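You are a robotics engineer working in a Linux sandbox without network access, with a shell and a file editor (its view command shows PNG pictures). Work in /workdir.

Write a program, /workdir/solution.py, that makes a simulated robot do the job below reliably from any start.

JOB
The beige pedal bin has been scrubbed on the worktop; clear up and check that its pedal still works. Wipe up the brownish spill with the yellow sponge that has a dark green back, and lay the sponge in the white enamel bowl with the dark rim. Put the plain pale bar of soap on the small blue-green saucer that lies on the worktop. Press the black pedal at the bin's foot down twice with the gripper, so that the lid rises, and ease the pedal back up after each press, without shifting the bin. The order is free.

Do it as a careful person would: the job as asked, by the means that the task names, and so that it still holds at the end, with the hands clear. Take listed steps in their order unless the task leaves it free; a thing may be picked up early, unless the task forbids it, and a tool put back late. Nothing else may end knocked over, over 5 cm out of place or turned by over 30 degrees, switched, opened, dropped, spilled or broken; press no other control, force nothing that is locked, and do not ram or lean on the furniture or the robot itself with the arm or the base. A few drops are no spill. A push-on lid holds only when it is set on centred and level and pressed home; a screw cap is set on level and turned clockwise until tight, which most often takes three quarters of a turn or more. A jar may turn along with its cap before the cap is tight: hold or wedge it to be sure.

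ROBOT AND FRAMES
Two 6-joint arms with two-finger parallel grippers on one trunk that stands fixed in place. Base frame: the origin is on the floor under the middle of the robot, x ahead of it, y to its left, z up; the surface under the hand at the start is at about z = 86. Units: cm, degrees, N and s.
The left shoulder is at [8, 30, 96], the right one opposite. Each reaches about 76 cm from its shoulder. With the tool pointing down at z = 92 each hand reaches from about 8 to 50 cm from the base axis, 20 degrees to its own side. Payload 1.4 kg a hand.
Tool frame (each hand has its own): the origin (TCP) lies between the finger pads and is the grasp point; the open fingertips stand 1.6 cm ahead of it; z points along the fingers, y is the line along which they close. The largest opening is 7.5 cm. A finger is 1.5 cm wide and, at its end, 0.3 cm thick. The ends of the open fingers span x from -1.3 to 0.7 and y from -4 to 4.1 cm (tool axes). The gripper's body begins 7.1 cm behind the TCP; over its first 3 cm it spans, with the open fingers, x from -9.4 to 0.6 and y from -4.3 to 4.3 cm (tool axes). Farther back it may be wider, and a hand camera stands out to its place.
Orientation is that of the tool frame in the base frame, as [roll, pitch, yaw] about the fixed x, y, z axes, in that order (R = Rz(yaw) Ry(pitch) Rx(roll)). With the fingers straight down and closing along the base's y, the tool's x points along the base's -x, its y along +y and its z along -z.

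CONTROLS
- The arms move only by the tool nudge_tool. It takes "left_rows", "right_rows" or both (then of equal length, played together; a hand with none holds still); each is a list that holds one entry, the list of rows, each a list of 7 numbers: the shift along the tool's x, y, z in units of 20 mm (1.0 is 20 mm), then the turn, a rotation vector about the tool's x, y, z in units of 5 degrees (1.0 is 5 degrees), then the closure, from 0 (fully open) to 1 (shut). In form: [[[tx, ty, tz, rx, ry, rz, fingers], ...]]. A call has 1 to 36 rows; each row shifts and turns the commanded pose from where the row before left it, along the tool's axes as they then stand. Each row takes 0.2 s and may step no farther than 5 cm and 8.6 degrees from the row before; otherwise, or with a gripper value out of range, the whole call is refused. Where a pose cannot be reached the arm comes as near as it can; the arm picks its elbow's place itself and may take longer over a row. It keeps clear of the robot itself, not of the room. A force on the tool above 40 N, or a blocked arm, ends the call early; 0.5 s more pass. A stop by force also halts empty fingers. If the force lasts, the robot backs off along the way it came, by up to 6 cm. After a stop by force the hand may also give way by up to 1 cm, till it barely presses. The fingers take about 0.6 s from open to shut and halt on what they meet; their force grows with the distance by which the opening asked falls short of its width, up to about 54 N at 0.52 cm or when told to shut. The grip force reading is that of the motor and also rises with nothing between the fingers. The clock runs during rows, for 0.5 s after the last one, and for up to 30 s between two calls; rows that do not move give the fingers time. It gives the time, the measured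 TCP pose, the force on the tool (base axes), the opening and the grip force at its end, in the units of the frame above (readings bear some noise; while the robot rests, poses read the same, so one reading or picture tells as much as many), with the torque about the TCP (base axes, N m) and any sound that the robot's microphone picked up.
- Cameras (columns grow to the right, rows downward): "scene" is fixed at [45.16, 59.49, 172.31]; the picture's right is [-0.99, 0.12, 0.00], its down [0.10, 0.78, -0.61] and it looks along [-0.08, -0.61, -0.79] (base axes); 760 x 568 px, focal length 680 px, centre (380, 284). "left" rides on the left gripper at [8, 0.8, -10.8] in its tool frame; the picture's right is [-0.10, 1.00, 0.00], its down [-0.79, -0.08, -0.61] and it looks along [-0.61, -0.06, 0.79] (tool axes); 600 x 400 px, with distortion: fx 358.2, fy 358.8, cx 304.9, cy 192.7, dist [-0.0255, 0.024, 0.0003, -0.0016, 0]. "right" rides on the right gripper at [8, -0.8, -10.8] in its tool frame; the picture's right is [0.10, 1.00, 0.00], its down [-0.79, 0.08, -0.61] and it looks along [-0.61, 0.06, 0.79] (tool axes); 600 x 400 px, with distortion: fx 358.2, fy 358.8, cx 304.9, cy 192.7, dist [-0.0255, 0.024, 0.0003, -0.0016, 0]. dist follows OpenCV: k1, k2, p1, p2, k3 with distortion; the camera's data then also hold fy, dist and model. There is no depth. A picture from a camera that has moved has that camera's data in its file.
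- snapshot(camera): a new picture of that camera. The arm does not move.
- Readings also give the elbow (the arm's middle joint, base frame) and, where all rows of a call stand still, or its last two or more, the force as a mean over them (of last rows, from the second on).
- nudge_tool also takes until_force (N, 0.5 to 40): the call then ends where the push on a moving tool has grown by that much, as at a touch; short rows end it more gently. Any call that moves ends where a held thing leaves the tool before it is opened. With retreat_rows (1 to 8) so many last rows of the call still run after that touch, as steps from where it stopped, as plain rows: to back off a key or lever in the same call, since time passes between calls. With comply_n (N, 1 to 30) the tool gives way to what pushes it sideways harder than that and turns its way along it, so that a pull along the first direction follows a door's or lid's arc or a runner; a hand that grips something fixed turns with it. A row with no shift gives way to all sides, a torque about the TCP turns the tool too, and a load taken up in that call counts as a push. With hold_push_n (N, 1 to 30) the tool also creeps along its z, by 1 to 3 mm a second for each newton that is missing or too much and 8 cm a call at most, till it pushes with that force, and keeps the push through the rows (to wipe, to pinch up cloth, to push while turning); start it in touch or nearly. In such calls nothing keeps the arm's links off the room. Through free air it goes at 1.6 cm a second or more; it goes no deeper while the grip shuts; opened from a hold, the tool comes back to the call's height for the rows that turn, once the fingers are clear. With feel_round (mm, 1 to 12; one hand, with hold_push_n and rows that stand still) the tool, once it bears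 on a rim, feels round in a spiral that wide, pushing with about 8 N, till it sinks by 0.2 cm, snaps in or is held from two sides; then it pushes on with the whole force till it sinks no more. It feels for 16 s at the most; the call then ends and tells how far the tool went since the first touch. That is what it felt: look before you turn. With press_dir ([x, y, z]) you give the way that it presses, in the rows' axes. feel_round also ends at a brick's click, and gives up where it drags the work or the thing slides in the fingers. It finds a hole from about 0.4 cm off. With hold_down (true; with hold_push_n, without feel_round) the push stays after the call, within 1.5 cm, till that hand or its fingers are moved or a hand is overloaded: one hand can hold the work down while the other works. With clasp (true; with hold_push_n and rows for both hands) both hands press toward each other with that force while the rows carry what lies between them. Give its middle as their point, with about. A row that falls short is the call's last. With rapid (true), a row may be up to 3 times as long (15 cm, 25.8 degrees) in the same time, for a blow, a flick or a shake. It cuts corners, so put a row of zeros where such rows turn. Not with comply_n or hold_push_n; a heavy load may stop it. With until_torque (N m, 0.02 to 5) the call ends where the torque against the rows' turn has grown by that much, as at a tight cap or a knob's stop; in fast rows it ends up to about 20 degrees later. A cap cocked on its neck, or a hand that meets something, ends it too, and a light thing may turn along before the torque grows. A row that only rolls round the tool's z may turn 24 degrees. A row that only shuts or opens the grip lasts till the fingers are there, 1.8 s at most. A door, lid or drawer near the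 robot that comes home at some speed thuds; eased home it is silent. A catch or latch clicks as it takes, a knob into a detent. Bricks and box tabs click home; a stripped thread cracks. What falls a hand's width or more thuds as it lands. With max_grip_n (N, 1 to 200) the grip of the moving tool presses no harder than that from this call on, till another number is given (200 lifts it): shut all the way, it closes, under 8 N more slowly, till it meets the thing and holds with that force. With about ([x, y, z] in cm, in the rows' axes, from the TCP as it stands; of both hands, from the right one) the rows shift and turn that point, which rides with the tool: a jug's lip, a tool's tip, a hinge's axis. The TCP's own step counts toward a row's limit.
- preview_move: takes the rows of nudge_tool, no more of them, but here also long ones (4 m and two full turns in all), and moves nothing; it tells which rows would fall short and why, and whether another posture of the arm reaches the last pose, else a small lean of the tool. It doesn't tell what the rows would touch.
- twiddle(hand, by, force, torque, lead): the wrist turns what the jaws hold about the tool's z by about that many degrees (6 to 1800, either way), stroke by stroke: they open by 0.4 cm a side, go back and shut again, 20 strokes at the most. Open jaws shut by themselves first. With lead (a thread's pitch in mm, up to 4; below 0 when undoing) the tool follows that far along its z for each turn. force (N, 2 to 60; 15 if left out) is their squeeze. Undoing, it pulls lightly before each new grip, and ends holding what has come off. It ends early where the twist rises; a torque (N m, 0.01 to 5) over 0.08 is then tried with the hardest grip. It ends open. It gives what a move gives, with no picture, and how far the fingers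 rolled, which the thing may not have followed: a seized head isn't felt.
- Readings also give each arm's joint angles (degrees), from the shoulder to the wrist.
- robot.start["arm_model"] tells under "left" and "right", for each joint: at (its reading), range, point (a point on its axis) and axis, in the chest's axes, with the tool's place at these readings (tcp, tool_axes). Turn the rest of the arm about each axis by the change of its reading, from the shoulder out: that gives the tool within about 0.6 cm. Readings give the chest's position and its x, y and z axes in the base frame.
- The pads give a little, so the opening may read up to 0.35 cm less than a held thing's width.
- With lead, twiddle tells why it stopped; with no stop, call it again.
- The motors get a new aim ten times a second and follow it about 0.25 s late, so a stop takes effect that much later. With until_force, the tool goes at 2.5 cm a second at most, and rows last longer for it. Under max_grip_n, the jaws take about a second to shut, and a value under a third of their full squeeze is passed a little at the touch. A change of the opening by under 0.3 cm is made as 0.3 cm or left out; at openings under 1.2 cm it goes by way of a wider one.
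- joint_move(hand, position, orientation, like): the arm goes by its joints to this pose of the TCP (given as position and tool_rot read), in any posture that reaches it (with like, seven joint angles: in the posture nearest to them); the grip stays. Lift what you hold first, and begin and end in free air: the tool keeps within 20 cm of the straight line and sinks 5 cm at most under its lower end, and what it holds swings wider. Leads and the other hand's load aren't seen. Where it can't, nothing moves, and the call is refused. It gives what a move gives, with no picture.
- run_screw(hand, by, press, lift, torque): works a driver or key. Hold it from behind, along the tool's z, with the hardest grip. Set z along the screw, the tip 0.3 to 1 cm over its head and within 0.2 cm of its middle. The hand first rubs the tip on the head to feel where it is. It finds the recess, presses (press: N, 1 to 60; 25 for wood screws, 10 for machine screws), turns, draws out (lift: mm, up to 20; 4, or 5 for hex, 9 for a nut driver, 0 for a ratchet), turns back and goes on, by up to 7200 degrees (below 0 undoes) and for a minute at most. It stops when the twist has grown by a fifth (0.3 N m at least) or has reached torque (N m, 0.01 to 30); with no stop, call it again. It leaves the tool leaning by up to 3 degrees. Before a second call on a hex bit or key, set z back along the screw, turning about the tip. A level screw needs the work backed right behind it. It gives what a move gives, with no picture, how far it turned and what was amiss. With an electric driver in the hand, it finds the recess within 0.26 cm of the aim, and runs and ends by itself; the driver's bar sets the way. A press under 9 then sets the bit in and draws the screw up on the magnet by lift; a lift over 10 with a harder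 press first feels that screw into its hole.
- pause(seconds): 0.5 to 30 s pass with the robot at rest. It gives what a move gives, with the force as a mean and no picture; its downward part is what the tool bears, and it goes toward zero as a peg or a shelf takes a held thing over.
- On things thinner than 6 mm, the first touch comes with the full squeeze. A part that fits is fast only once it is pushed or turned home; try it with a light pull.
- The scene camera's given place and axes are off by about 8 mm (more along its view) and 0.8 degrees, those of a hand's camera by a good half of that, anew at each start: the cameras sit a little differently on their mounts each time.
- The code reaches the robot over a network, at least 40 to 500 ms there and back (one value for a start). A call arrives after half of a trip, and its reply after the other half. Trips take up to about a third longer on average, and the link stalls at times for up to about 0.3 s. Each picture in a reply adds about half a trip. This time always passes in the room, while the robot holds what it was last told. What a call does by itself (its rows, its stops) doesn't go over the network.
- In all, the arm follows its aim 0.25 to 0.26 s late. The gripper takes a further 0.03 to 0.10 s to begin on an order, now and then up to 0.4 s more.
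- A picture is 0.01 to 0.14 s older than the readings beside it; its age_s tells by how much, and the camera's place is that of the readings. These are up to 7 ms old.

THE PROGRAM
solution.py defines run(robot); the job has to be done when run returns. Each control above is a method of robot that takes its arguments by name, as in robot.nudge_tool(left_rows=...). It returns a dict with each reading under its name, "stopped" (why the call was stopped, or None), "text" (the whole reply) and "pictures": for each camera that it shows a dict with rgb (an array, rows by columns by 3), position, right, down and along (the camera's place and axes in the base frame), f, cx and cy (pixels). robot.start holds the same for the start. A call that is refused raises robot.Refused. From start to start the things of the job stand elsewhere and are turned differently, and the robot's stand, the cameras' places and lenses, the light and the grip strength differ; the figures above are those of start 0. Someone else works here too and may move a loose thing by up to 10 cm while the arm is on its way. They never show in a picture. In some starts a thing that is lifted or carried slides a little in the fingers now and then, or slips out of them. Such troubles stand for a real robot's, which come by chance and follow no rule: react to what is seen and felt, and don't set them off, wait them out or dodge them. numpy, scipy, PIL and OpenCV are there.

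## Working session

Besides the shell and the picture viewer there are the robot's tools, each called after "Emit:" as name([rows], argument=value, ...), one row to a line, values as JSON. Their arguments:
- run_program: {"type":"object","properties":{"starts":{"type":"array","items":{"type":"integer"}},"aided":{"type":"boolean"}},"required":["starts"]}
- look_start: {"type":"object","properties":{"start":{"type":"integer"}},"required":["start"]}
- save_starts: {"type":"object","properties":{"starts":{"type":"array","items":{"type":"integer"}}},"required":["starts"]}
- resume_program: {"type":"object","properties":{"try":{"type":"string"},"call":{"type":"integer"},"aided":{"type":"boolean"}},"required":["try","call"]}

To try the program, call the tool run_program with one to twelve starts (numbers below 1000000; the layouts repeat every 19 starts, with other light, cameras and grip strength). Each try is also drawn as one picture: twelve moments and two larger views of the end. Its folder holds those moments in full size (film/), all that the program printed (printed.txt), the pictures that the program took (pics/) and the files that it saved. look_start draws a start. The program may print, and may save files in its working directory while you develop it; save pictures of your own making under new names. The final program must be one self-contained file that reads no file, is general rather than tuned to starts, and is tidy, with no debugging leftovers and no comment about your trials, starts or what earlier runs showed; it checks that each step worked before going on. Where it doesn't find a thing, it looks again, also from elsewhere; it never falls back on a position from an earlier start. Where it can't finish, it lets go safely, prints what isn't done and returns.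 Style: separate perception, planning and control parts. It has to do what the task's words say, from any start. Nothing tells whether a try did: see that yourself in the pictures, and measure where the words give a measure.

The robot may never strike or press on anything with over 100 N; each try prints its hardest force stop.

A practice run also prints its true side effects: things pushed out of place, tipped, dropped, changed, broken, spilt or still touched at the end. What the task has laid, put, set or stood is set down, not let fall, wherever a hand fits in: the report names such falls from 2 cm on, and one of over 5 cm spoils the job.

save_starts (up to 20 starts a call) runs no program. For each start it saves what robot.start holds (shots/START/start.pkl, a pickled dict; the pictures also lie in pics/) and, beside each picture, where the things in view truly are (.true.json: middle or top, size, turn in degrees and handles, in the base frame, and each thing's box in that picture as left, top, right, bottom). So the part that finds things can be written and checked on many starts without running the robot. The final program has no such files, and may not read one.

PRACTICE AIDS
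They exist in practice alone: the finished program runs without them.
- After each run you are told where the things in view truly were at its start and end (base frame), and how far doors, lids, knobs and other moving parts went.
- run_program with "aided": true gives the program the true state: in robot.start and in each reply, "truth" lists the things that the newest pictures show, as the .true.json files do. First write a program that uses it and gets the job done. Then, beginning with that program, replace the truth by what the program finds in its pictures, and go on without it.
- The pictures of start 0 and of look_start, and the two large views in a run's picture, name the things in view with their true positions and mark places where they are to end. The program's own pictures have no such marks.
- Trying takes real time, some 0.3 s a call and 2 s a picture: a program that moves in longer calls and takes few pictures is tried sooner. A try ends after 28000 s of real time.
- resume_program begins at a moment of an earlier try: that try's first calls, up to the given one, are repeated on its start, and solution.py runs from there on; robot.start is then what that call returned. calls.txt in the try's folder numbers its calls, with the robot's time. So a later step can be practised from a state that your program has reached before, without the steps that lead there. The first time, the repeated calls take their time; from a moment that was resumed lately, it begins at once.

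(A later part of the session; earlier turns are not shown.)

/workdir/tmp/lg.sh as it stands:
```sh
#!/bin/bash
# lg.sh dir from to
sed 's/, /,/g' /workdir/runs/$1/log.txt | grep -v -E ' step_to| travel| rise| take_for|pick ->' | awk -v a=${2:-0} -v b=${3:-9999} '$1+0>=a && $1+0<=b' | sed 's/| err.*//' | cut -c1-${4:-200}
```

```bash
cd /workdir && tmp/lg.sh 036_start128 130 200 220 | head -120; wc -l src/*
```

```text
130.2   #75 l n8 [31.42,19.38,106.97] lag [-0.07,0.04,-0.41] [0.5,0.1,0.1] f [-0.6,-2.1,-2.6] gap 7.47 0.0 
130.2 #76 look left ['bowl','sponge'] bowl[70.5,-6.5,86.0,0.3] sponge[48.2,5.8,85.9,-20.6] 
130.2 look_toward -> (. {'bowl','sponge'})
130.2 leftovers => (False,np.float64(0.8986272439281943))
130.2 is_wiped -> True
130.2 put_sponge_in_bowl
130.2 find bowl
130.2 find sponge
130.2 lay sponge bowl
136.1   #77 l n17 [15.15,54.14,102.4] lag [0.02,0.22,0.04] [-0.3,0.1,-0.3] f [1.0,1.1,2.1] gap 7.47 0.1 
136.1 line_up right Grasp(hold=Hold(thing='sponge',hand='right',tilt=49,offset=1.2),bearing=-20.63894500652105,lean=0)
142.3   #78 r n27 [46.48,3.37,94.46] lag [-0.01,-0.23,0.22] [0.5,0.1,0.0] f [-2.5,-6.9,-1.4] gap 7.5 0.1 
142.3 #79 look right ['bowl','sponge'] bowl[70.6,-6.4,86.0,0.3] sponge[48.9,6.1,86.5,159.8] 
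144.5   #80 r n4 [46.26,5.76,93.04] lag [0.2,-0.2,0.4] [0.0,-0.5,-0.0] f [-5.4,-8.2,-2.1] gap 7.5 0.0 
145.7   #81 r n2 [46.45,5.85,92.05] lag [0.02,0.15,0.8] [0.1,-0.8,-0.3] f [1.3,4.7,2.7] gap 7.5 0.0 
145.7 #82 look right ['sponge'] sponge[48.9,6.0,86.6,159.8] 
147.2   #83 r n1 [46.37,5.28,90.09] lag [-0.2,0.01,-0.94] [-1.0,0.5,-0.0] f [4.9,9.7,1.0] gap 7.5 0.1 
147.2 #84 look right ['sponge'] sponge[48.9,6.1,86.6,159.8] 
149.2   #85 r n3 [46.63,5.53,91.78] lag [-0.14,0.06,-0.99] [-0.9,0.8,0.2] f [-4.4,-7.6,-2.7] gap 7.5 0.1 
149.2 #86 look right ['sponge'] sponge[48.9,6.1,86.6,159.7] 
149.2 line_up -> True
149.2 pick right Grasp(hold=Hold(thing='sponge',hand='right',tilt=49,offset=1.2),bearing=-20.63894500652105,lean=0)
151.1   #87 r n3 [47.36,5.1,90.53] lag [-0.19,0.06,-0.56] [-0.3,0.5,0.0] f [5.9,10.7,1.1] gap 7.5 0.0 
152.5   #88 r n3 [48.18,4.81,89.6] lag [-0.14,0.05,0.45] [0.4,-0.2,-0.0] f [-6.4,-10.2,-0.7] gap 7.5 0.1 
152.5 TROUBLE the fingers didn't get down beside the sponge
152.5 recover
153.4   #89 joint_move left [15.15,54.14,102.4] [15.14,54.11,102.35] 0.01,0.0,96.0] chest axes: [[1.0,0.0,0.0],[0.0,1.0,0.0],[0.0,0.0,1.0]]
154.4   #90 joint_move right [48.18,4.81,89.6] [48.18,4.78,89.66] 0.01,0.0,96.0] chest axes: [[1.0,0.0,0.0],[0.0,1.0,0.0],[0.0,0.0,1.0]]
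154.4 let_go right
155.8   #91 r n3 [48.17,4.8,89.65] lag [-0.01,-0.01,0.05] [0.1,-0.0,-0.0] f [-0.1,-2.0,-0.1] gap 7.5 0.1 
158.6   #92 r n10 [46.87,3.63,95.55] lag [0.02,-0.08,-1.11] [-0.9,1.0,0.1] f [0.8,0.1,-0.7] gap 7.5 0.0 
158.6 #93 look right ['bowl','sponge'] bowl[79.6,-9.5,86.0,0.8] sponge[48.9,6.1,86.6,159.9] 
158.6 put_sponge_in_bowl
158.6 find bowl
158.6 find sponge
158.6 lay sponge bowl
158.6 TROUBLE no hand can take the sponge for this
158.6 recover
160.8   #94 joint_move left [15.14,54.11,102.35] [15.14,54.11,102.35] 0.01,0.0,96.0] chest axes: [[1.0,0.0,0.0],[0.0,1.0,0.0],[0.0,0.0,1.0]]
161.9   #95 joint_move right [46.87,3.63,95.55] [46.92,3.59,95.56] 0.01,0.0,96.0] chest axes: [[1.0,0.0,0.0],[0.0,1.0,0.0],[0.0,0.0,1.0]]
161.9 put_sponge_in_bowl
161.9 find bowl
161.9 sponge_in_bowl right
161.9 look_toward . right
164.7   #96 r n10 [42.17,-20.71,106.18] lag [0.1,0.19,-0.39] [-0.3,0.5,-0.0] f [1.7,1.6,-0.4] gap 7.5 0.1 
164.7 VACANT bowl
164.7 #97 look right ['bowl','sponge'] bowl[70.7,-6.4,86.0,-2.1] sponge[48.6,6.4,85.9,159.3] 
164.7 look_toward -> (. {'bowl','sponge'})
164.7 sponge_in_bowl => False
164.7 #98 look scene ['bowl','pedal','saucer','sponge'] bowl[70.6,-6.3,86.0,-1.5] pedal[54.2,50.8,86.0,0.8] saucer[77.8,25.7,86.0,-1.3] sponge[48.2,6.0,85.9,160.2] 
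164.7 sponge_in_bowl => False
164.7 look_toward . left
170.4   #99 r n17 [13.75,-52.84,101.47] lag [0.03,0.06,-0.0] [0.2,0.3,0.0] f [0.8,0.9,0.0] gap 7.5 0.0 
175.2   #100 l n20 [39.46,11.23,107.69] lag [-0.09,0.17,0.16] [-0.2,-0.2,0.2] f [-3.6,2.3,-4.1] gap 7.47 0.1 
175.2 #101 look left ['bowl','sponge'] bowl[70.6,-6.3,86.0,-1.1] sponge[48.2,6.0,85.9,160.1] 
175.2 look_toward -> (. {'bowl','sponge'})
175.2 sponge_in_bowl => False
175.2 sponge_in_bowl -> False
175.2 find sponge
175.2 lay sponge bowl
181.5   #102 l n20 [15.31,53.94,102.48] lag [0.08,0.05,0.12] [-0.2,0.2,-0.2] f [1.0,2.6,1.7] gap 7.47 0.2 
181.5 line_up right Grasp(hold=Hold(thing='sponge',hand='right',tilt=49,offset=1.2),bearing=-19.856397023366746,lean=0)
187.7   #103 r n27 [46.3,3.54,94.89] lag [0.01,-0.08,0.25] [0.6,0.1,0.2] f [-4.1,-7.0,-2.3] gap 7.5 0.1 
187.7 #104 look right ['bowl','sponge'] bowl[72.0,-5.3,86.0,-0.2] sponge[48.2,6.0,86.0,160.4] 
189.9   #105 r n4 [45.69,5.56,92.82] lag [0.06,-0.21,0.3] [0.4,0.5,0.1] f [-2.9,-7.1,-1.4] gap 7.5 0.0 
191.1   #106 r n2 [46.1,5.81,91.84] lag [-0.06,0.14,0.57] [0.8,-0.0,-0.0] f [0.9,1.6,1.8] gap 7.5 0.1 
191.1 #107 look right ['sponge'] sponge[48.2,6.1,86.0,160.4] 
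191.1 line_up -> True
191.1 pick right Grasp(hold=Hold(thing='sponge',hand='right',tilt=49,offset=1.2),bearing=-19.856397023366746,lean=0)
193.1   #108 r n3 [47.1,5.25,90.11] lag [-0.04,0.23,0.72] [0.6,-0.6,-0.0] f [-0.7,1.3,1.0] gap 7.5 0.1 
194.5   #109 r n3 [47.8,4.94,88.55] lag [-0.03,0.28,0.83] [0.5,-1.0,-0.1] f [-0.2,0.9,2.2] gap 7.5 0.0 
196.9   #110 r n3 [47.88,4.96,88.36] lag [0.05,0.3,0.64] [0.5,-0.7,-0.0] f [-0.7,0.7,0.5] gap 5.64 3.7 
199.2   #111 r n8 [46.85,3.94,92.37] lag [-0.06,-0.2,-1.22] [-1.2,1.1,0.2] f [1.0,-0.3,-2.1] gap 5.32 4.4 
199.2 locate_load slide 0.0 True
199.2 #112 look right ['sponge'] sponge[48.2,6.1,86.0,160.4] 
199.2 #113 look scene ['bowl','pedal','saucer'] bowl[70.7,-6.2,86.0,-1.2] pedal[54.2,50.9,86.0,0.9] saucer[77.8,25.8,86.0,-1.2] 
199.2 bring right [70.0,-6.4,87.9]b20t176 5.6
   185 src/a_geometry.py
   707 src/b_perception.py
   339 src/c_planning.py
   149 src/d_control.py
   372 src/e_job.py
    40 src/kin.py
    54 src/kin0.py
    58 src/p0.py
    66 src/z_dev.py
  1970 total
```

View /workdir/tmp/v.png

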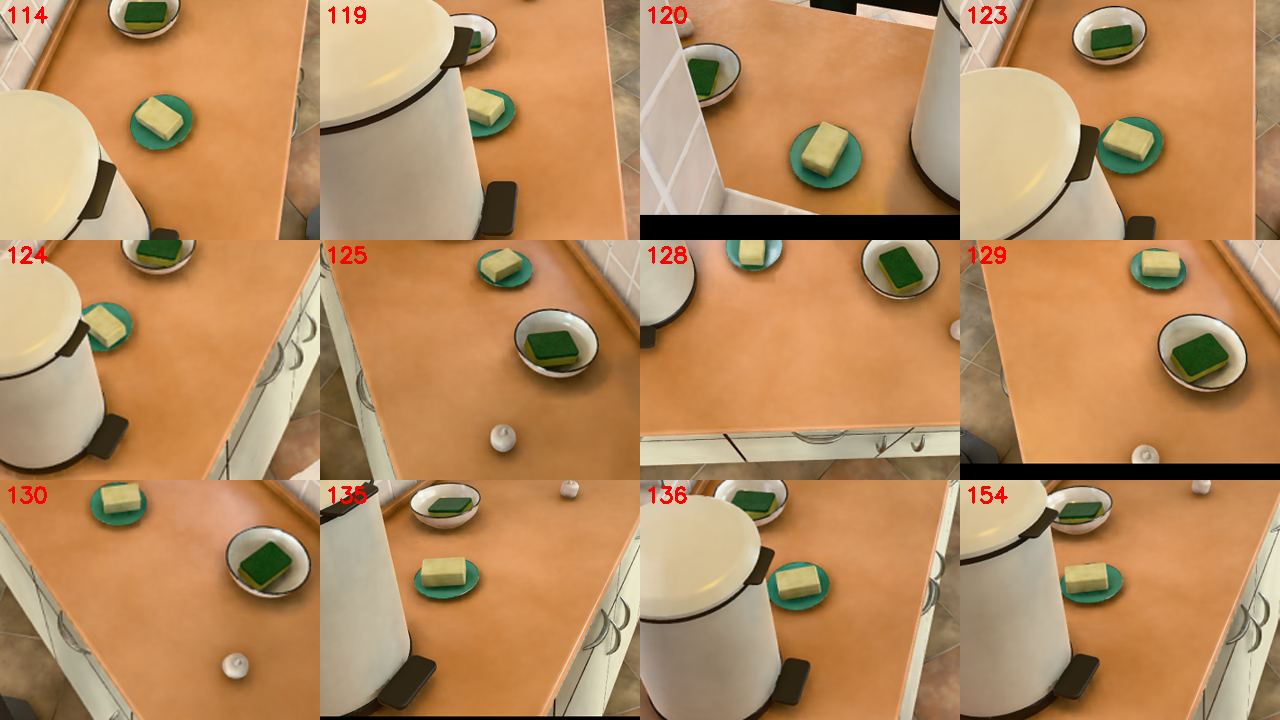

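```bash
cd /workdir && cat src/a_geometry.py src/b_perception.py
```

```text
"""Clear up the worktop and test the pedal bin.

The soap goes on the saucer, the spill is wiped up, the sponge goes in the bowl
and the bin's pedal is pressed twice.  Parts: geometry, perception, planning,
control and the job itself.  Units are cm, degrees and N, in the base frame.
"""
from contextlib import suppress
from dataclasses import dataclass
from functools import cached_property
from itertools import product

import cv2
import numpy as np
from scipy import ndimage

# =============================================================================
# Geometry
# =============================================================================

TOP = 86.0                              # height of the worktop
UP = np.array([0.0, 0.0, 1.0])
SIDE = {"left": 1, "right": -1}
SHOULDER_AHEAD, UPPER_ARM, FOREARM, WRIST_LINK = 2.0, 26.39, 25.23, 7.39
ELBOW_STRAIGHT = 13.77                  # the elbow's reading with the arm stretched
JOINT_STIFFNESS = np.array([8000, 8000, 8000, 1000, 1000, 1000])    # N cm a radian
WRIST_IN_TOOL = np.array([-4.37, 0.0, -16.65])


def turn(vector):
    """Rotation matrix of a rotation vector."""
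    return cv2.Rodrigues(np.radians(np.asarray(vector, float)))[0]


def turn_vector(matrix):
    return np.degrees(cv2.Rodrigues(matrix)[0].ravel())


def from_rpy(roll, pitch, yaw):
    return turn([0, 0, yaw]) @ turn([0, pitch, 0]) @ turn([roll, 0, 0])


def heading(angle):
    return np.array([np.cos(np.radians(angle)), np.sin(np.radians(angle)), 0.0])


def azimuth(vector):
    return float(np.degrees(np.arctan2(vector[1], vector[0])))


def wrap(angle, period=360):
    return (angle + period / 2) % period - period / 2


def apart(a, b):
    """Distance of two points seen from above."""
    return float(np.hypot(a[0] - b[0], a[1] - b[1]))


@dataclass(frozen=True)
class Pose:
    p: np.ndarray
    R: np.ndarray

    @staticmethod
    def of(values):
        """From x, y, z, roll, pitch, yaw."""
        return Pose(np.array(values[:3], float), from_rpy(*values[3:]))

    @staticmethod
    def flat(point, yaw, z=TOP):
        return Pose.of([point[0], point[1], z, 0, 0, yaw])

    @staticmethod
    def tool(point, bearing, tilt):
        """Fingers down, then raised by tilt toward the bearing; they close level."""
        return Pose(np.array(point, float), from_rpy(0, 180 - tilt, bearing))

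    @property
    def values(self):
        R = self.R
        return np.r_[self.p, np.degrees([np.arctan2(R[2, 1], R[2, 2]), -np.arcsin(np.clip(R[2, 0], -1, 1))]), self.yaw]

    @property
    def yaw(self):
        return azimuth(self.R[:, 0])

    @property
    def inverse(self):
        return Pose(-self.R.T @ self.p, self.R.T)

    def __matmul__(self, other):
        return Pose(self.p + self.R @ other.p, self.R @ other.R)

    def carry(self, points):
        return np.asarray(points, float) @ self.R.T + self.p

    def shifted(self, shift):
        return Pose(self.p + shift, self.R)

    def twisted(self, twist):
        """Shifted by twist[:3] and turned about its own origin by twist[3:]."""
        return Pose(self.p + twist[:3], turn(twist[3:]) @ self.R)

    def twist_to(self, other):
        return np.r_[other.p - self.p, turn_vector(other.R @ self.R.T)]


def arm_base(hand):
    return np.array([6.0, 30.0 * SIDE[hand], 96.0])


def nearer_hand(point):
    return min(SIDE, key=lambda hand: apart(point, arm_base(hand)))


def other_hand(hand):
    return next(other for other in SIDE if other != hand)


def chain(first, last, count):
    return np.linspace(np.array(first, float), np.array(last, float), count)


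def hand_balls(hand, gap):
    """Balls (x, y, z, radius) in the tool frame that fill the gripper and its camera."""
    y, lens = gap / 2, 0.8 * SIDE[hand]
    half = np.vstack([chain([0.4, y + 0.15, 1.35, 0.25], [0.0, y + 1.1, -6.5, 0.8], 10),
                      chain([-1.1, y + 0.15, 1.35, 0.25], [-4.5, y + 1.0, -4.5, 0.8], 4),
                      chain([-2.0, y + 1.0, -6.4, 1.0], [-8.6, y + 1.0, -6.4, 1.0], 4),
                      chain([-0.9, 3.2, -8.6, 1.7], [-7.9, 3.2, -8.6, 1.7], 4)])
    return np.vstack([half, half * [1, -1, 1, 1],
                      chain([-0.9, 0, -8.6, 1.7], [-7.9, 0, -8.6, 1.7], 3),
                      chain([-4.4, 0, -11.5, 3.2], [-4.4, 0, -16.6, 3.2], 3),
                      chain([0.0, 0, -13.0, 0.8], [6.5, lens, -11.7, 0.8], 5),
                      [[8.7, lens, -11.7, 1.7]]])


class Posture:
    """The joints and links of an arm whose tool is at a pose."""

    def __init__(self, hand, tool):
        base, fingers = arm_base(hand), tool.R[:, 2]
        wrist = tool.carry(WRIST_IN_TOOL)
        swing = azimuth(wrist - base)
        ahead, across = heading(swing), heading(swing + 90)
        pitch = np.arctan2(fingers @ ahead, fingers[2]) % (2 * np.pi)
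        link = np.sin(pitch) * ahead + np.cos(pitch) * UP
        shoulder, knuckle = base + SHOULDER_AHEAD * ahead, wrist - WRIST_LINK * link
        span = knuckle - shoulder
        self.stretch = float(np.linalg.norm(span))
        bend = np.arccos(np.clip((self.stretch ** 2 - UPPER_ARM ** 2 - FOREARM ** 2) / (2 * UPPER_ARM * FOREARM), -1, 1))
        lean = np.arctan2(span @ ahead, span[2]) - np.arctan2(FOREARM * np.sin(bend), UPPER_ARM + FOREARM * np.cos(bend))
        elbow = shoulder + UPPER_ARM * (np.sin(lean) * ahead + np.cos(lean) * UP)
        under = np.cos(pitch) * ahead - np.sin(pitch) * UP
        sideways = np.arcsin(np.clip(fingers @ across, -1, 1))
        roll = np.arctan2(-under @ tool.R[:, 1], under @ tool.R[:, 0])
        self.tool = tool
        self.joints = np.r_[swing, np.degrees([lean, bend, pitch - lean - bend, sideways, roll])]
        self.joints += [0, 0, ELBOW_STRAIGHT, -ELBOW_STRAIGHT, 0, 0]
        self.pivots = np.array([base, shoulder, elbow, knuckle, wrist, wrist])
        self.axes = np.array([UP, across, across, across, under, fingers])

    @property
    def jacobian(self):
        """The tool's twist for a degree of each joint."""
        return np.vstack([np.radians(np.cross(self.axes, self.tool.p - self.pivots).T), self.axes.T])

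    def pressing(self, force, point=(0, 0, 0)):
        """The pose to aim at so that the soft joints keep this posture while a point of the tool exerts a force."""
        torques = np.cross(self.axes, self.tool.carry(point) - self.pivots) @ force
        aim = self.tool
        for pivot, axis, angle in list(zip(self.pivots, self.axes, np.degrees(torques / JOINT_STIFFNESS)))[::-1]:
            aim = Pose(pivot, turn(angle * axis)) @ aim.shifted(-pivot)
        return aim

    @property
    def balls(self):
        """Balls that fill the links from the shoulder to the wrist's motor."""
        _, shoulder, elbow, knuckle, wrist, _ = self.pivots
        return np.vstack([chain([*shoulder, 4.5], [*elbow, 6.0], 6), chain([*elbow, 7.5], [*knuckle, 4.5], 7),
                          chain([*(wrist + 1.5 * self.axes[4]), 3.5], [*(wrist - 6.0 * self.axes[4]), 4.0], 3)])


def carry_balls(pose, balls):
    return np.c_[pose.carry(balls[:, :3]), balls[:, 3]]
# =============================================================================
# Perception
# =============================================================================

WORK_X, WORK_Y = (24.0, 92.0), (-70.0, 70.0)    # where things are looked for
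STRAY = 14.0                                    # how far from its last place a thing is sought
FINGERTIP = np.array([0.55, 0.15, 1.55])        # a finger's apex; y counts from its pad
PEDAL_TOP, PEDAL_TO_BIN = 4.25, 15.0
BIN_RADIUS, BIN_HEIGHT = 12.5, 38.0
BOWL_RADIUS, BOWL_HEIGHT = 8.5, 5.6
SAUCER_RADIUS, SAUCER_HEIGHT = 6.4, 1.2
DISH_FLOOR = 1.0                                # how high a thing lies on the saucer or in the bowl


def ring(radius, z, count=48, x=0.0):
    angles = np.linspace(0, 2 * np.pi, count, endpoint=False)
    return np.c_[x + radius * np.cos(angles), radius * np.sin(angles), np.full(count, z)]


def grid(length, width, z, count=4):
    return np.array([[length * u, width * v, z] for u, v in product(np.linspace(-0.5, 0.5, count), repeat=2)])


def rounded_box(length, width, low, high, corner, edge):
    layers = ((low, edge), (low + 0.3 * edge, 0.3 * edge), (low + edge, 0),
              (high - edge, 0), (high - 0.3 * edge, 0.3 * edge), (high, edge))
    quarters = ((1, 1, 0), (-1, 1, 90), (-1, -1, 180), (1, -1, 270))
    return np.array([[u * (length / 2 - corner), v * (width / 2 - corner), z] + (corner - inset) * heading(start + angle)
                     for (z, inset), (u, v, start), angle in product(layers, quarters, (0, 30, 60, 90))])


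@dataclass(frozen=True)
class Model:
    """What a thing looks like.  Its frame lies at the middle of its foot."""
    size: tuple         # length, width, height
    parts: tuple        # convex point sets that make its outline
    colour: str         # the colour that the outline bounds
    probes: tuple       # (points, colour, least share of them that has this colour); the first holds from any side
    yaws: tuple         # turns that a search tries


def block_model(size, corner, edge, colour, face):
    length, width, height = size
    probes = ((grid(length - 2, width - 2, height / 2), colour, 0.4), (grid(length - 2, width - 2, height), face, 0.4),
              (ring(length, 1.0, 16), "worktop", 0.0))
    return Model(size, (rounded_box(length, width, 0, height, corner, edge),), colour, probes, (0, 30, 60, 90, 120, 150))


MODELS = {
    "bowl": Model((2 * BOWL_RADIUS, 2 * BOWL_RADIUS, BOWL_HEIGHT), (ring(BOWL_RADIUS - 0.15, BOWL_HEIGHT - 0.15),), "white",
                  ((ring(6, BOWL_HEIGHT, 12), "white", 0.5), (ring(BOWL_RADIUS, BOWL_HEIGHT, 24), "line", 0.35),
                   (ring(13, 3.0, 16), "worktop", 0.15)), (0,)),
    "saucer": Model((2 * SAUCER_RADIUS, 2 * SAUCER_RADIUS, SAUCER_HEIGHT),
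                    (np.vstack([ring(SAUCER_RADIUS, SAUCER_HEIGHT - 0.1), ring(SAUCER_RADIUS, SAUCER_HEIGHT - 0.25)]),), "teal",
                    ((ring(5.3, 1.0, 20), "teal", 0.25), (ring(8.5, 1.0, 16), "worktop", 0.2)), (0,)),
    "sponge": block_model((9.5, 6.5, 3.15), 0.7, 0.15, "sponge", "green"),
    "soap": block_model((8.5, 5.5, 3.5), 0.45, 0.4, "soap", "soap"),
    "pedal": Model((4.8, 9.3, PEDAL_TOP),
                   (rounded_box(4.8, 9.3, PEDAL_TOP - 0.85, PEDAL_TOP, 1.0, 0.2),
                    np.vstack([ring(BIN_RADIUS - 0.3, z, x=PEDAL_TO_BIN) for z in (-0.1, 2.2)])), "black",
                   ((grid(3.2, 7.4, PEDAL_TOP), "black", 0.6),
                    (grid(2, 14, 1.0) - [7.5, 0, 0], "worktop", 0.4),
                    (np.vstack([ring(9, z, 8, PEDAL_TO_BIN) for z in (9, 14)]), "white", 0.5)), (-30, 0, 30)),
}
TUMBLED = {"soap": MODELS["soap"], "sponge": block_model(MODELS["sponge"].size, 0.7, 0.15, "sponge", "vivid")}    # either side up
BACKGROUNDS = {"soap": ("worktop", "warm", "teal"), "sponge": ("worktop", "warm")}


def sample(image, pixels):
    """The image at the pixels, between its points; zero outside it."""
    flat = np.asarray(pixels, np.float32).reshape(-1, 2)
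    padded = np.resize(flat, (-(-len(flat) // 1000), 1000, 2))
    values = cv2.remap(image, padded, None, cv2.INTER_LINEAR)
    return values.reshape(-1, *image.shape[2:])[:len(flat)].reshape(*np.shape(pixels)[:-1], *image.shape[2:])


def disc(diameter):
    return cv2.getStructuringElement(cv2.MORPH_ELLIPSE, (diameter, diameter))


class View:
    """One picture, freed of distortion, with its colours and edges."""

    def __init__(self, name, picture, tool=None, gap=0.0):
        self.name, self.gap = name, gap
        self.focal = np.array([picture["f"], picture.get("fy", picture["f"])])
        self.centre = np.array([picture["cx"], picture["cy"]]) - 0.5
        left, _, right = np.linalg.svd(np.array([picture["right"], picture["down"], picture["along"]]).T)
        camera = Pose(np.array(picture["position"], float), left @ right)
        self.carrier = camera if tool is None else tool
        self.mount = self.carrier.inverse @ camera
        rgb = np.asarray(picture["rgb"], np.float32) / 255
        if "dist" in picture:
            K = np.array([[self.focal[0], 0, self.centre[0]], [0, self.focal[1], self.centre[1]], [0, 0, 1]])
            maps = cv2.initUndistortRectifyMap(K, np.array(picture["dist"], float), None, K, rgb.shape[1::-1], cv2.CV_32FC1)
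            rgb = cv2.remap(rgb, *maps, cv2.INTER_LINEAR, borderMode=cv2.BORDER_REPLICATE)
        self.rgb = cv2.GaussianBlur(rgb, (0, 0), 0.7)
        self.lab = cv2.cvtColor(self.rgb, cv2.COLOR_RGB2Lab)
        self.open = np.ones(rgb.shape[:2], np.float32)      # 0 where the robot is in the way
        self.found_edges = {}

    def camera(self, errors):
        """The camera's pose, given the twists of its carrier and of its mount."""
        return self.carrier.twisted(errors[:6]) @ self.mount.twisted(errors[6:12])

    def project(self, camera, points):
        local = (points - camera.p) @ camera.R
        return local[..., :2] / np.maximum(local[..., 2:], 0.5) * self.focal + self.centre

    def scale(self, camera, point):
        """Pixels to the centimetre at a point."""
        return self.focal[0] / max(np.linalg.norm(point - camera.p), 8.0)

    def region(self, corners):
        """The pixels within a convex outline."""
        return cv2.fillConvexPoly(np.zeros(self.open.shape, np.uint8), corners.clip(-5000, 5000).round().astype(np.int32), 1)

    def cover(self, camera, points, margin):
        """Marks what these points enclose as hidden."""
        hull = cv2.convexHull(self.project(camera, points).clip(-5000, 5000).astype(np.int32))
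        cv2.fillConvexPoly(self.open, hull, 0)
        cv2.polylines(self.open, [hull], True, 0, 2 * margin)

    def cover_balls(self, camera, balls, margin):
        for ball in balls[(balls[:, :3] - camera.p) @ camera.R[:, 2] > balls[:, 3] + margin]:
            radius = self.focal[0] * (ball[3] + margin) / ((ball[:3] - camera.p) @ camera.R[:, 2])
            cv2.circle(self.open, self.project(camera, ball[:3]).astype(int).tolist(), int(radius), 0, -1)

    @cached_property
    def colours(self):
        light, a, b = cv2.split(self.lab)
        hue, chroma = np.degrees(np.arctan2(b, a)) % 360, np.hypot(a, b)
        thin_dark = cv2.morphologyEx(light, cv2.MORPH_BLACKHAT, disc(9)) > 14
        redness = a - np.interp(b, [18, 40, 52], [4.0, 8.0, 1.0])      # glare and lamp glow pale the worktop
        green = (hue > 115) & (hue < np.where(light < 45, 185, 158)) & (a < -9) & (light < 62)
        masks = {
            "worktop": (redness > 0) & (light > 24) & (chroma > 30 - 0.45 * np.maximum(light - 35, 0)),
            "warm": (a > 2) & (b > 12) & (light > 20),                  # the worktop, also in shade or mirroring a thing
            "soap": (redness < -1.5) & (hue < 120) & (chroma > np.where(a < -2, 12, 19)) & (light > 30),
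            "sponge": (redness < -1.5) & (hue < 158) & (chroma > 14) & ((light > 35) | (a < -7)) | green,
            "green": green,
< truncated lines 327-645 >
..._at(view, model, pose, deviations), pose) for pose in places]
        tries = [(match, pose) for match, pose in tries if match and match.support >= 0.36
                 and match.surprise < self.SURPRISE and looks_right(view, model, match)]
        if not tries:
            return None
        match, pose = max(tries, key=lambda pair: pair[0].support)
        self.reset(thing, deviations, pose.values)
        self.absorb(np.vstack([self.errors_of(view), self.pick(thing)]), match.values, match.spread)
        return match


CELL = 0.25
PLAN = np.stack(np.meshgrid(np.arange(*WORK_X, CELL), np.arange(*WORK_Y, CELL), [TOP], indexing="ij"), axis=-1)[:, :, 0]


def cells_of(points):
    """Row and column of points in the plan of the worktop."""
    return tuple(np.round((np.asarray(points)[..., k] - PLAN[0, 0, k]) / CELL).astype(int).clip(0, PLAN.shape[k] - 1) for k in (0, 1))


def solid_of(thing):
    """Point sets that enclose all of a thing."""
    extra = {"bowl": [np.vstack([ring(BOWL_RADIUS, BOWL_HEIGHT), ring(7.5, 2.8), ring(4.5, 0)])],
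             "pedal": [np.vstack([ring(BIN_RADIUS + 0.5, z, x=PEDAL_TO_BIN) for z in (0, BIN_HEIGHT)]),
                       np.vstack([grid(6, 11, z) for z in (BIN_HEIGHT - 6, BIN_HEIGHT - 2)])]}
    return list(MODELS[thing].parts) + extra.get(thing, [])


def padded_block(thing):
    length, width, height = MODELS[thing].size
    return rounded_box(length + 1, width + 1, -0.7, height + 0.7, 1, 0)


class TopView:
    """A picture laid flat on the worktop, without what the robot and the known things hide."""

    def __init__(self, view, camera, things):
        for thing, pose in things.items():
            for part in solid_of(thing):
                points = pose.carry(part)
                if ((points - camera.p) @ camera.R[:, 2]).max() > 0:
                    view.cover(camera, points, int(1 + 0.5 * view.scale(camera, pose.p)))
        pixels, rays = view.project(camera, PLAN), PLAN - camera.p
        steep = -rays[..., 2] > 0.3 * np.linalg.norm(rays, axis=2)
        self.seen = (sample(view.open, pixels) > 0.99) & steep & (rays @ camera.R[:, 2] > 1)
        self.bare = self.seen & (sample(view.colours["worktop"], pixels) > 0.5)
        self.tone = np.log(sample(view.rgb, pixels) + 0.02)

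    def clutter(self):
        """Cells round small things that the bare worktop surrounds."""
        labels, count = ndimage.label(ndimage.binary_opening(self.seen & ~self.bare))
        rims = (ndimage.grey_dilation(labels, size=7) * (labels == 0)).ravel()
        surrounded = np.bincount(rims, self.bare.ravel(), count + 1) > 0.7 * np.bincount(rims, minlength=count + 1)
        areas = np.bincount(labels.ravel()) * CELL ** 2
        return cv2.dilate((((areas > 2.5) & (areas < 130) & surrounded)[labels] & (labels > 0)).astype(np.uint8), disc(17)) > 0

    def above_ground(self, values):
        """Values less their median over the worktop round about."""
        valid = ndimage.binary_erosion(self.bare, iterations=2)
        if not valid.any():
            return np.zeros(values.shape)
        weight = cv2.GaussianBlur(valid.astype(np.float32), (0, 0), 5 / CELL) + 1e-6
        filled = np.where(valid, values, cv2.GaussianBlur(values * valid, (0, 0), 5 / CELL) / weight)
        ground = ndimage.median_filter(filled[::4, ::4], 17)
        return np.where(valid, cv2.GaussianBlur(filled, (0, 0), 1) - cv2.resize(ground, values.shape[::-1]), 0)

    def stains(self, least_area):
        """Sharp-edged patches that lack blue and are no shadows: (strength, points)."""
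        blueness = self.tone[..., 2] - self.tone[..., 0]
        tint, shade = self.above_ground(blueness), self.above_ground(self.tone[..., 0])
        inland = ndimage.binary_erosion(self.bare, iterations=3)
        steepness = ndimage.maximum_filter(np.hypot(*np.gradient(cv2.GaussianBlur(blueness, (0, 0), 1))) * inland, 5)
        labels, _ = ndimage.label(ndimage.binary_opening((tint < -0.09) & (shade > -0.2), iterations=2))
        found = []
        for label in np.flatnonzero(np.bincount(labels.ravel())[1:] * CELL ** 2 >= least_area) + 1:
            patch = ndimage.binary_fill_holes(labels == label)
            depth = ndimage.distance_transform_edt(patch)
            outward = ndimage.binary_dilation(patch, iterations=4) & ~ndimage.binary_dilation(patch)
            border, free = inland & (depth == 1), self.bare[outward].mean()
            step = np.median(tint[outward]) - np.median(tint[(depth > 1) & (depth <= 4)])
            if patch.sum() * CELL ** 2 < 200 and border.any() and step > 0.1 and free > 0.72 and np.median(shade[outward]) > -0.08:
                strength = min(np.median(steepness[border]) - 0.035, 0.035) * (free - 0.6) * depth.max() ** 2
                if strength > 0:
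                    found.append((strength, PLAN[ndimage.binary_dilation(patch, iterations=2)]))
        return found


class World:
    """What the pictures have shown: the things, the free worktop, clutter and stains."""

    def __init__(self):
        self.belief = Belief()
        self.bare = np.zeros(PLAN.shape[:2], bool)
        self.clutter_distance = np.full(PLAN.shape[:2], 100.0)
        self.edge_distance = np.zeros(PLAN.shape[:2])
        self.spills = []                # point sets on the worktop that still want wiping
        self.lost = set(MODELS)         # things that may be anywhere
        self.handled = set()            # things that may lie on something else

    def open_view(self, name, picture, arms):
        """A view with the robot masked out, and what the hands other than its own hold."""
        belief = self.belief
        view = View(name, picture, arms[name].reading, arms[name].gap) if name in arms else View(name, picture)
        for hand, arm in arms.items():
            if hand == name:
                belief.advance(hand, arm.reading)
                if arm.gap > 7:
                    belief.learn_mount(view)
                for hull in finger_hulls(arm.gap):
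                    view.cover(belief.mount(view), hull, 5)
            else:
                tool, camera = belief.true_pose(hand, arm.reading), belief.camera(view)
                view.cover_balls(camera, np.vstack([carry_balls(tool, hand_balls(hand, arm.gap)), Posture(hand, tool).balls]), 2.5)
                if arm.load:
                    view.cover(camera, (tool @ arm.in_tool).carry(padded_block(arm.load)), 8)
        return view

    def locate_load(self, view, thing, in_tool):
        """Whether a hand's view shows what it holds, and its pose in the tool frame, lower if it has slid; masks it out."""
        tool, model = self.belief.true_pose(view.name, view.carrier), MODELS[thing]
        tries = [(self.belief.try_at(view, model, (tool @ in_tool).shifted(-drop * UP), Belief.HELD), drop) for drop in (0, 1.2, 2.4)]
        match, _ = max(tries, key=lambda pair: pair[0].support - 0.1 * pair[1] if pair[0] else -np.inf)
        if match:
            seen = view.carrier.twisted(match.values[:6]).inverse @ match.pose
            slide = (tool @ in_tool).carry(model.parts[0])[:, 2].min() - (tool @ seen).carry(model.parts[0])[:, 2].min()
            if slide > 0.8:
                in_tool = tool.inverse @ (tool @ in_tool).shifted(-slide * UP)
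        view.cover(self.belief.mount(view), in_tool.carry(padded_block(thing)), 5)
        view.found_edges.clear()
        return match is not None, in_tool

    def vacant(self, view, thing):
        """Whether a view shows bare worktop where a thing is believed to be; None if that place is hidden."""
        camera, pose, (length, width, height) = self.belief.camera(view), self.belief.pose(thing), MODELS[thing].size
        bare = view.share("bare", camera, pose.carry(ring(0.38 * min(length, width), 0.85 * height, 24)), None)
        return None if bare is None else bare > 0.5 and camera.p[2] - pose.p[2] > 0.3 * apart(camera.p, pose.p)

    def search(self, view, thing, near):
        """Looks for a thing anywhere or near a point; once handled it may lie on a dish, but not where the other block lies."""
        belief = self.belief
        if thing not in self.handled:
            return belief.search(view, thing, MODELS[thing], likely_places(view, belief.camera(view), MODELS[thing], near), Belief.LYING)
        known = {other: pose.p for other, pose in belief.things.items() if other not in self.lost | {thing}}
        places = []
        for place in likely_places(view, belief.camera(view), TUMBLED[thing], near):
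            there = {other for other, point in known.items() if apart(place.p, point) < 6}
            if not there & set(TUMBLED):
                places.append(place.shifted(DISH_FLOOR * UP) if there else place)
        return belief.search(view, thing, TUMBLED[thing], places, Belief.PROPPED)

    def recognise(self, view, things):
        """Updates these things from a view and returns the ones that it shows."""
        seen = {thing for thing in things if thing not in self.lost and self.belief.track(view, thing)}
        for thing in (thing for thing in things if thing not in seen):
            near, vacant = (None, False) if thing in self.lost else (self.belief.pose(thing).p, self.vacant(view, thing))
            if vacant is not None and self.search(view, thing, near):
                seen.add(thing)
            elif vacant:
                self.lost.add(thing)
        self.lost -= seen
        return seen

    def top_view(self, view):
        return TopView(view, self.belief.camera(view), self.belief.things)

    def map_worktop(self, tops):
        """Takes the worktop's extent, its free parts and clutter from top views."""
        self.bare = sum(top.bare for top in tops) > np.maximum(sum(top.seen for top in tops) / 2, 1)
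        hull = cv2.convexHull(np.argwhere(ndimage.binary_opening(self.bare, iterations=6))[:, ::-1].astype(np.int32))
        if hull is not None:
            self.edge_distance = ndimage.distance_transform_edt(cv2.fillConvexPoly(np.zeros(self.bare.shape, np.uint8), hull, 1)) * CELL
        votes = sum(top.clutter() for top in tops)
        clutter = votes > np.maximum(0.6 * ndimage.maximum_filter(votes, 81), 1)
        for thing, pose in self.belief.things.items():
            for part in MODELS[thing].parts:
                points = pose.carry(part)
                clutter &= np.hypot(*(PLAN - points.mean(axis=0))[..., :2].T).T > np.ptp(points[:, :2], axis=0).max() / 2 + 3.5
        if clutter.any():
            self.clutter_distance = np.maximum(ndimage.distance_transform_edt(~clutter) * CELL - 0.5, 0)

    def find_spills(self, tops):
        """Notes the stain within reach that top views agree on most, and any other nearly as plain."""
        stains = [(strength, points) for top in tops for strength, points in top.stains(least_area=10)
                  if apart(points[0], arm_base(nearer_hand(points[0]))) < 64 and self.edge_distance[cells_of(points)].min() > 5]
        stains.sort(key=lambda stain: -stain[0])
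        groups = []
        while stains:
            middle = stains[0][1].mean(axis=0)
            groups.append([stain for stain in stains if apart(stain[1].mean(axis=0), middle) < 4])
            stains = [stain for stain in stains if apart(stain[1].mean(axis=0), middle) >= 4]
        totals = np.array([sum(strength for strength, _ in group) for group in groups])
        self.spills = []
        for index in np.argsort(-totals)[:2]:
            votes = np.zeros(PLAN.shape[:2], int)
            for _, points in groups[index] + groups[index][:1]:
                votes[cells_of(points)] += 1
            if totals[index] > totals.max() / 2:
                self.spills.append(PLAN[votes >= 2])

    def leftovers(self, view, spill):
        """Whether a view shows a stain at a spill's place, and the share of that place that it shows."""
        top = self.top_view(view)
        old = np.zeros(PLAN.shape[:2], bool)
        old[cells_of(spill)] = True
        near = ndimage.distance_transform_edt(~old) * CELL < 2.5
        return any(near[cells_of(points)].mean() > 0.7 for _, points in top.stains(least_area=1.5)), top.bare[old].mean()

    def saucer_shows(self, view):
        """Whether a view shows the saucer's colour at its place, as it does round a thing that lies on it."""
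        probes, colour, _ = MODELS["saucer"].probes[0]
        return view.share(colour, self.belief.camera(view), self.belief.pose("saucer").carry(probes), 0.0) > 0.2

    def sponge_in_bowl(self, view):
        """Whether a view shows the sponge, and all of it within the bowl's rim."""
        camera, bowl = self.belief.camera(view), self.belief.pose("bowl")
        rim = outline(view, camera, bowl.carry(np.vstack([ring(BOWL_RADIUS, z) for z in (BOWL_HEIGHT, BOWL_HEIGHT + 1.5)])))
        inside = view.region(rim) > 0
        labels, _ = ndimage.label(ndimage.binary_opening(view.colours["vivid"] * view.open > 0))
        sponge = labels == np.bincount(labels[inside], minlength=2)[1:].argmax() + 1
        return sponge.sum() > 7 * view.scale(camera, bowl.p) ** 2 and inside[sponge].mean() > 0.9

    def sponge_hangs_on(self, view, in_tool):
        """Whether a hand's view still shows the sponge where the fingers held it."""
        length, width, height = MODELS["sponge"].size
        return view.share("sponge", view.mount, in_tool.carry(grid(length - 2, width - 2, height, 6)), 0.0) > 0.8

    def lid_moved(self, before, after):
        """Whether two views of the fixed camera differ where the lid swings; None if little of that is in view."""
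        lid = ring(BIN_RADIUS, BIN_HEIGHT - 3, x=PEDAL_TO_BIN)
        hinge = np.array([PEDAL_TO_BIN + BIN_RADIUS, 0, BIN_HEIGHT - 3])
        swept = np.vstack([(lid - hinge) @ turn([0, angle, 0]).T + hinge for angle in (0, 30, 60, 90)])
        camera, pedal = self.belief.camera(after), self.belief.pose("pedal")
        shown = after.region(outline(after, camera, pedal.carry(swept))) * before.open * after.open > 0
        changed = np.linalg.norm(cv2.GaussianBlur(after.lab - before.lab, (0, 0), 2), axis=2) > 15
        square_cm = after.scale(camera, pedal.carry(hinge)) ** 2
        if (changed & shown).sum() > 25 * square_cm:
            return True
        return False if shown.sum() > 250 * square_cm else None

    def free_spots(self, thing, near):
        """Places with bare worktop all round at which to set a thing down, the nearest first."""
        free = ndimage.binary_closing(self.bare, iterations=4) | (np.hypot(*(PLAN - near)[..., :2].T).T < 6.5)
        for spill in self.spills:
            free[cells_of(spill)] = False
        room = np.min([ndimage.distance_transform_edt(free) * CELL, self.clutter_distance, self.edge_distance], axis=0)
        spots = [spot for spot in PLAN[::12, ::12][room[::12, ::12] > 7]
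                 if all(apart(spot, pose.p) > MODELS[other].size[0] / 2 + 8.5 for other, pose in self.belief.things.items() if other != thing)]
        return sorted(spots, key=lambda spot: apart(spot, near))
```

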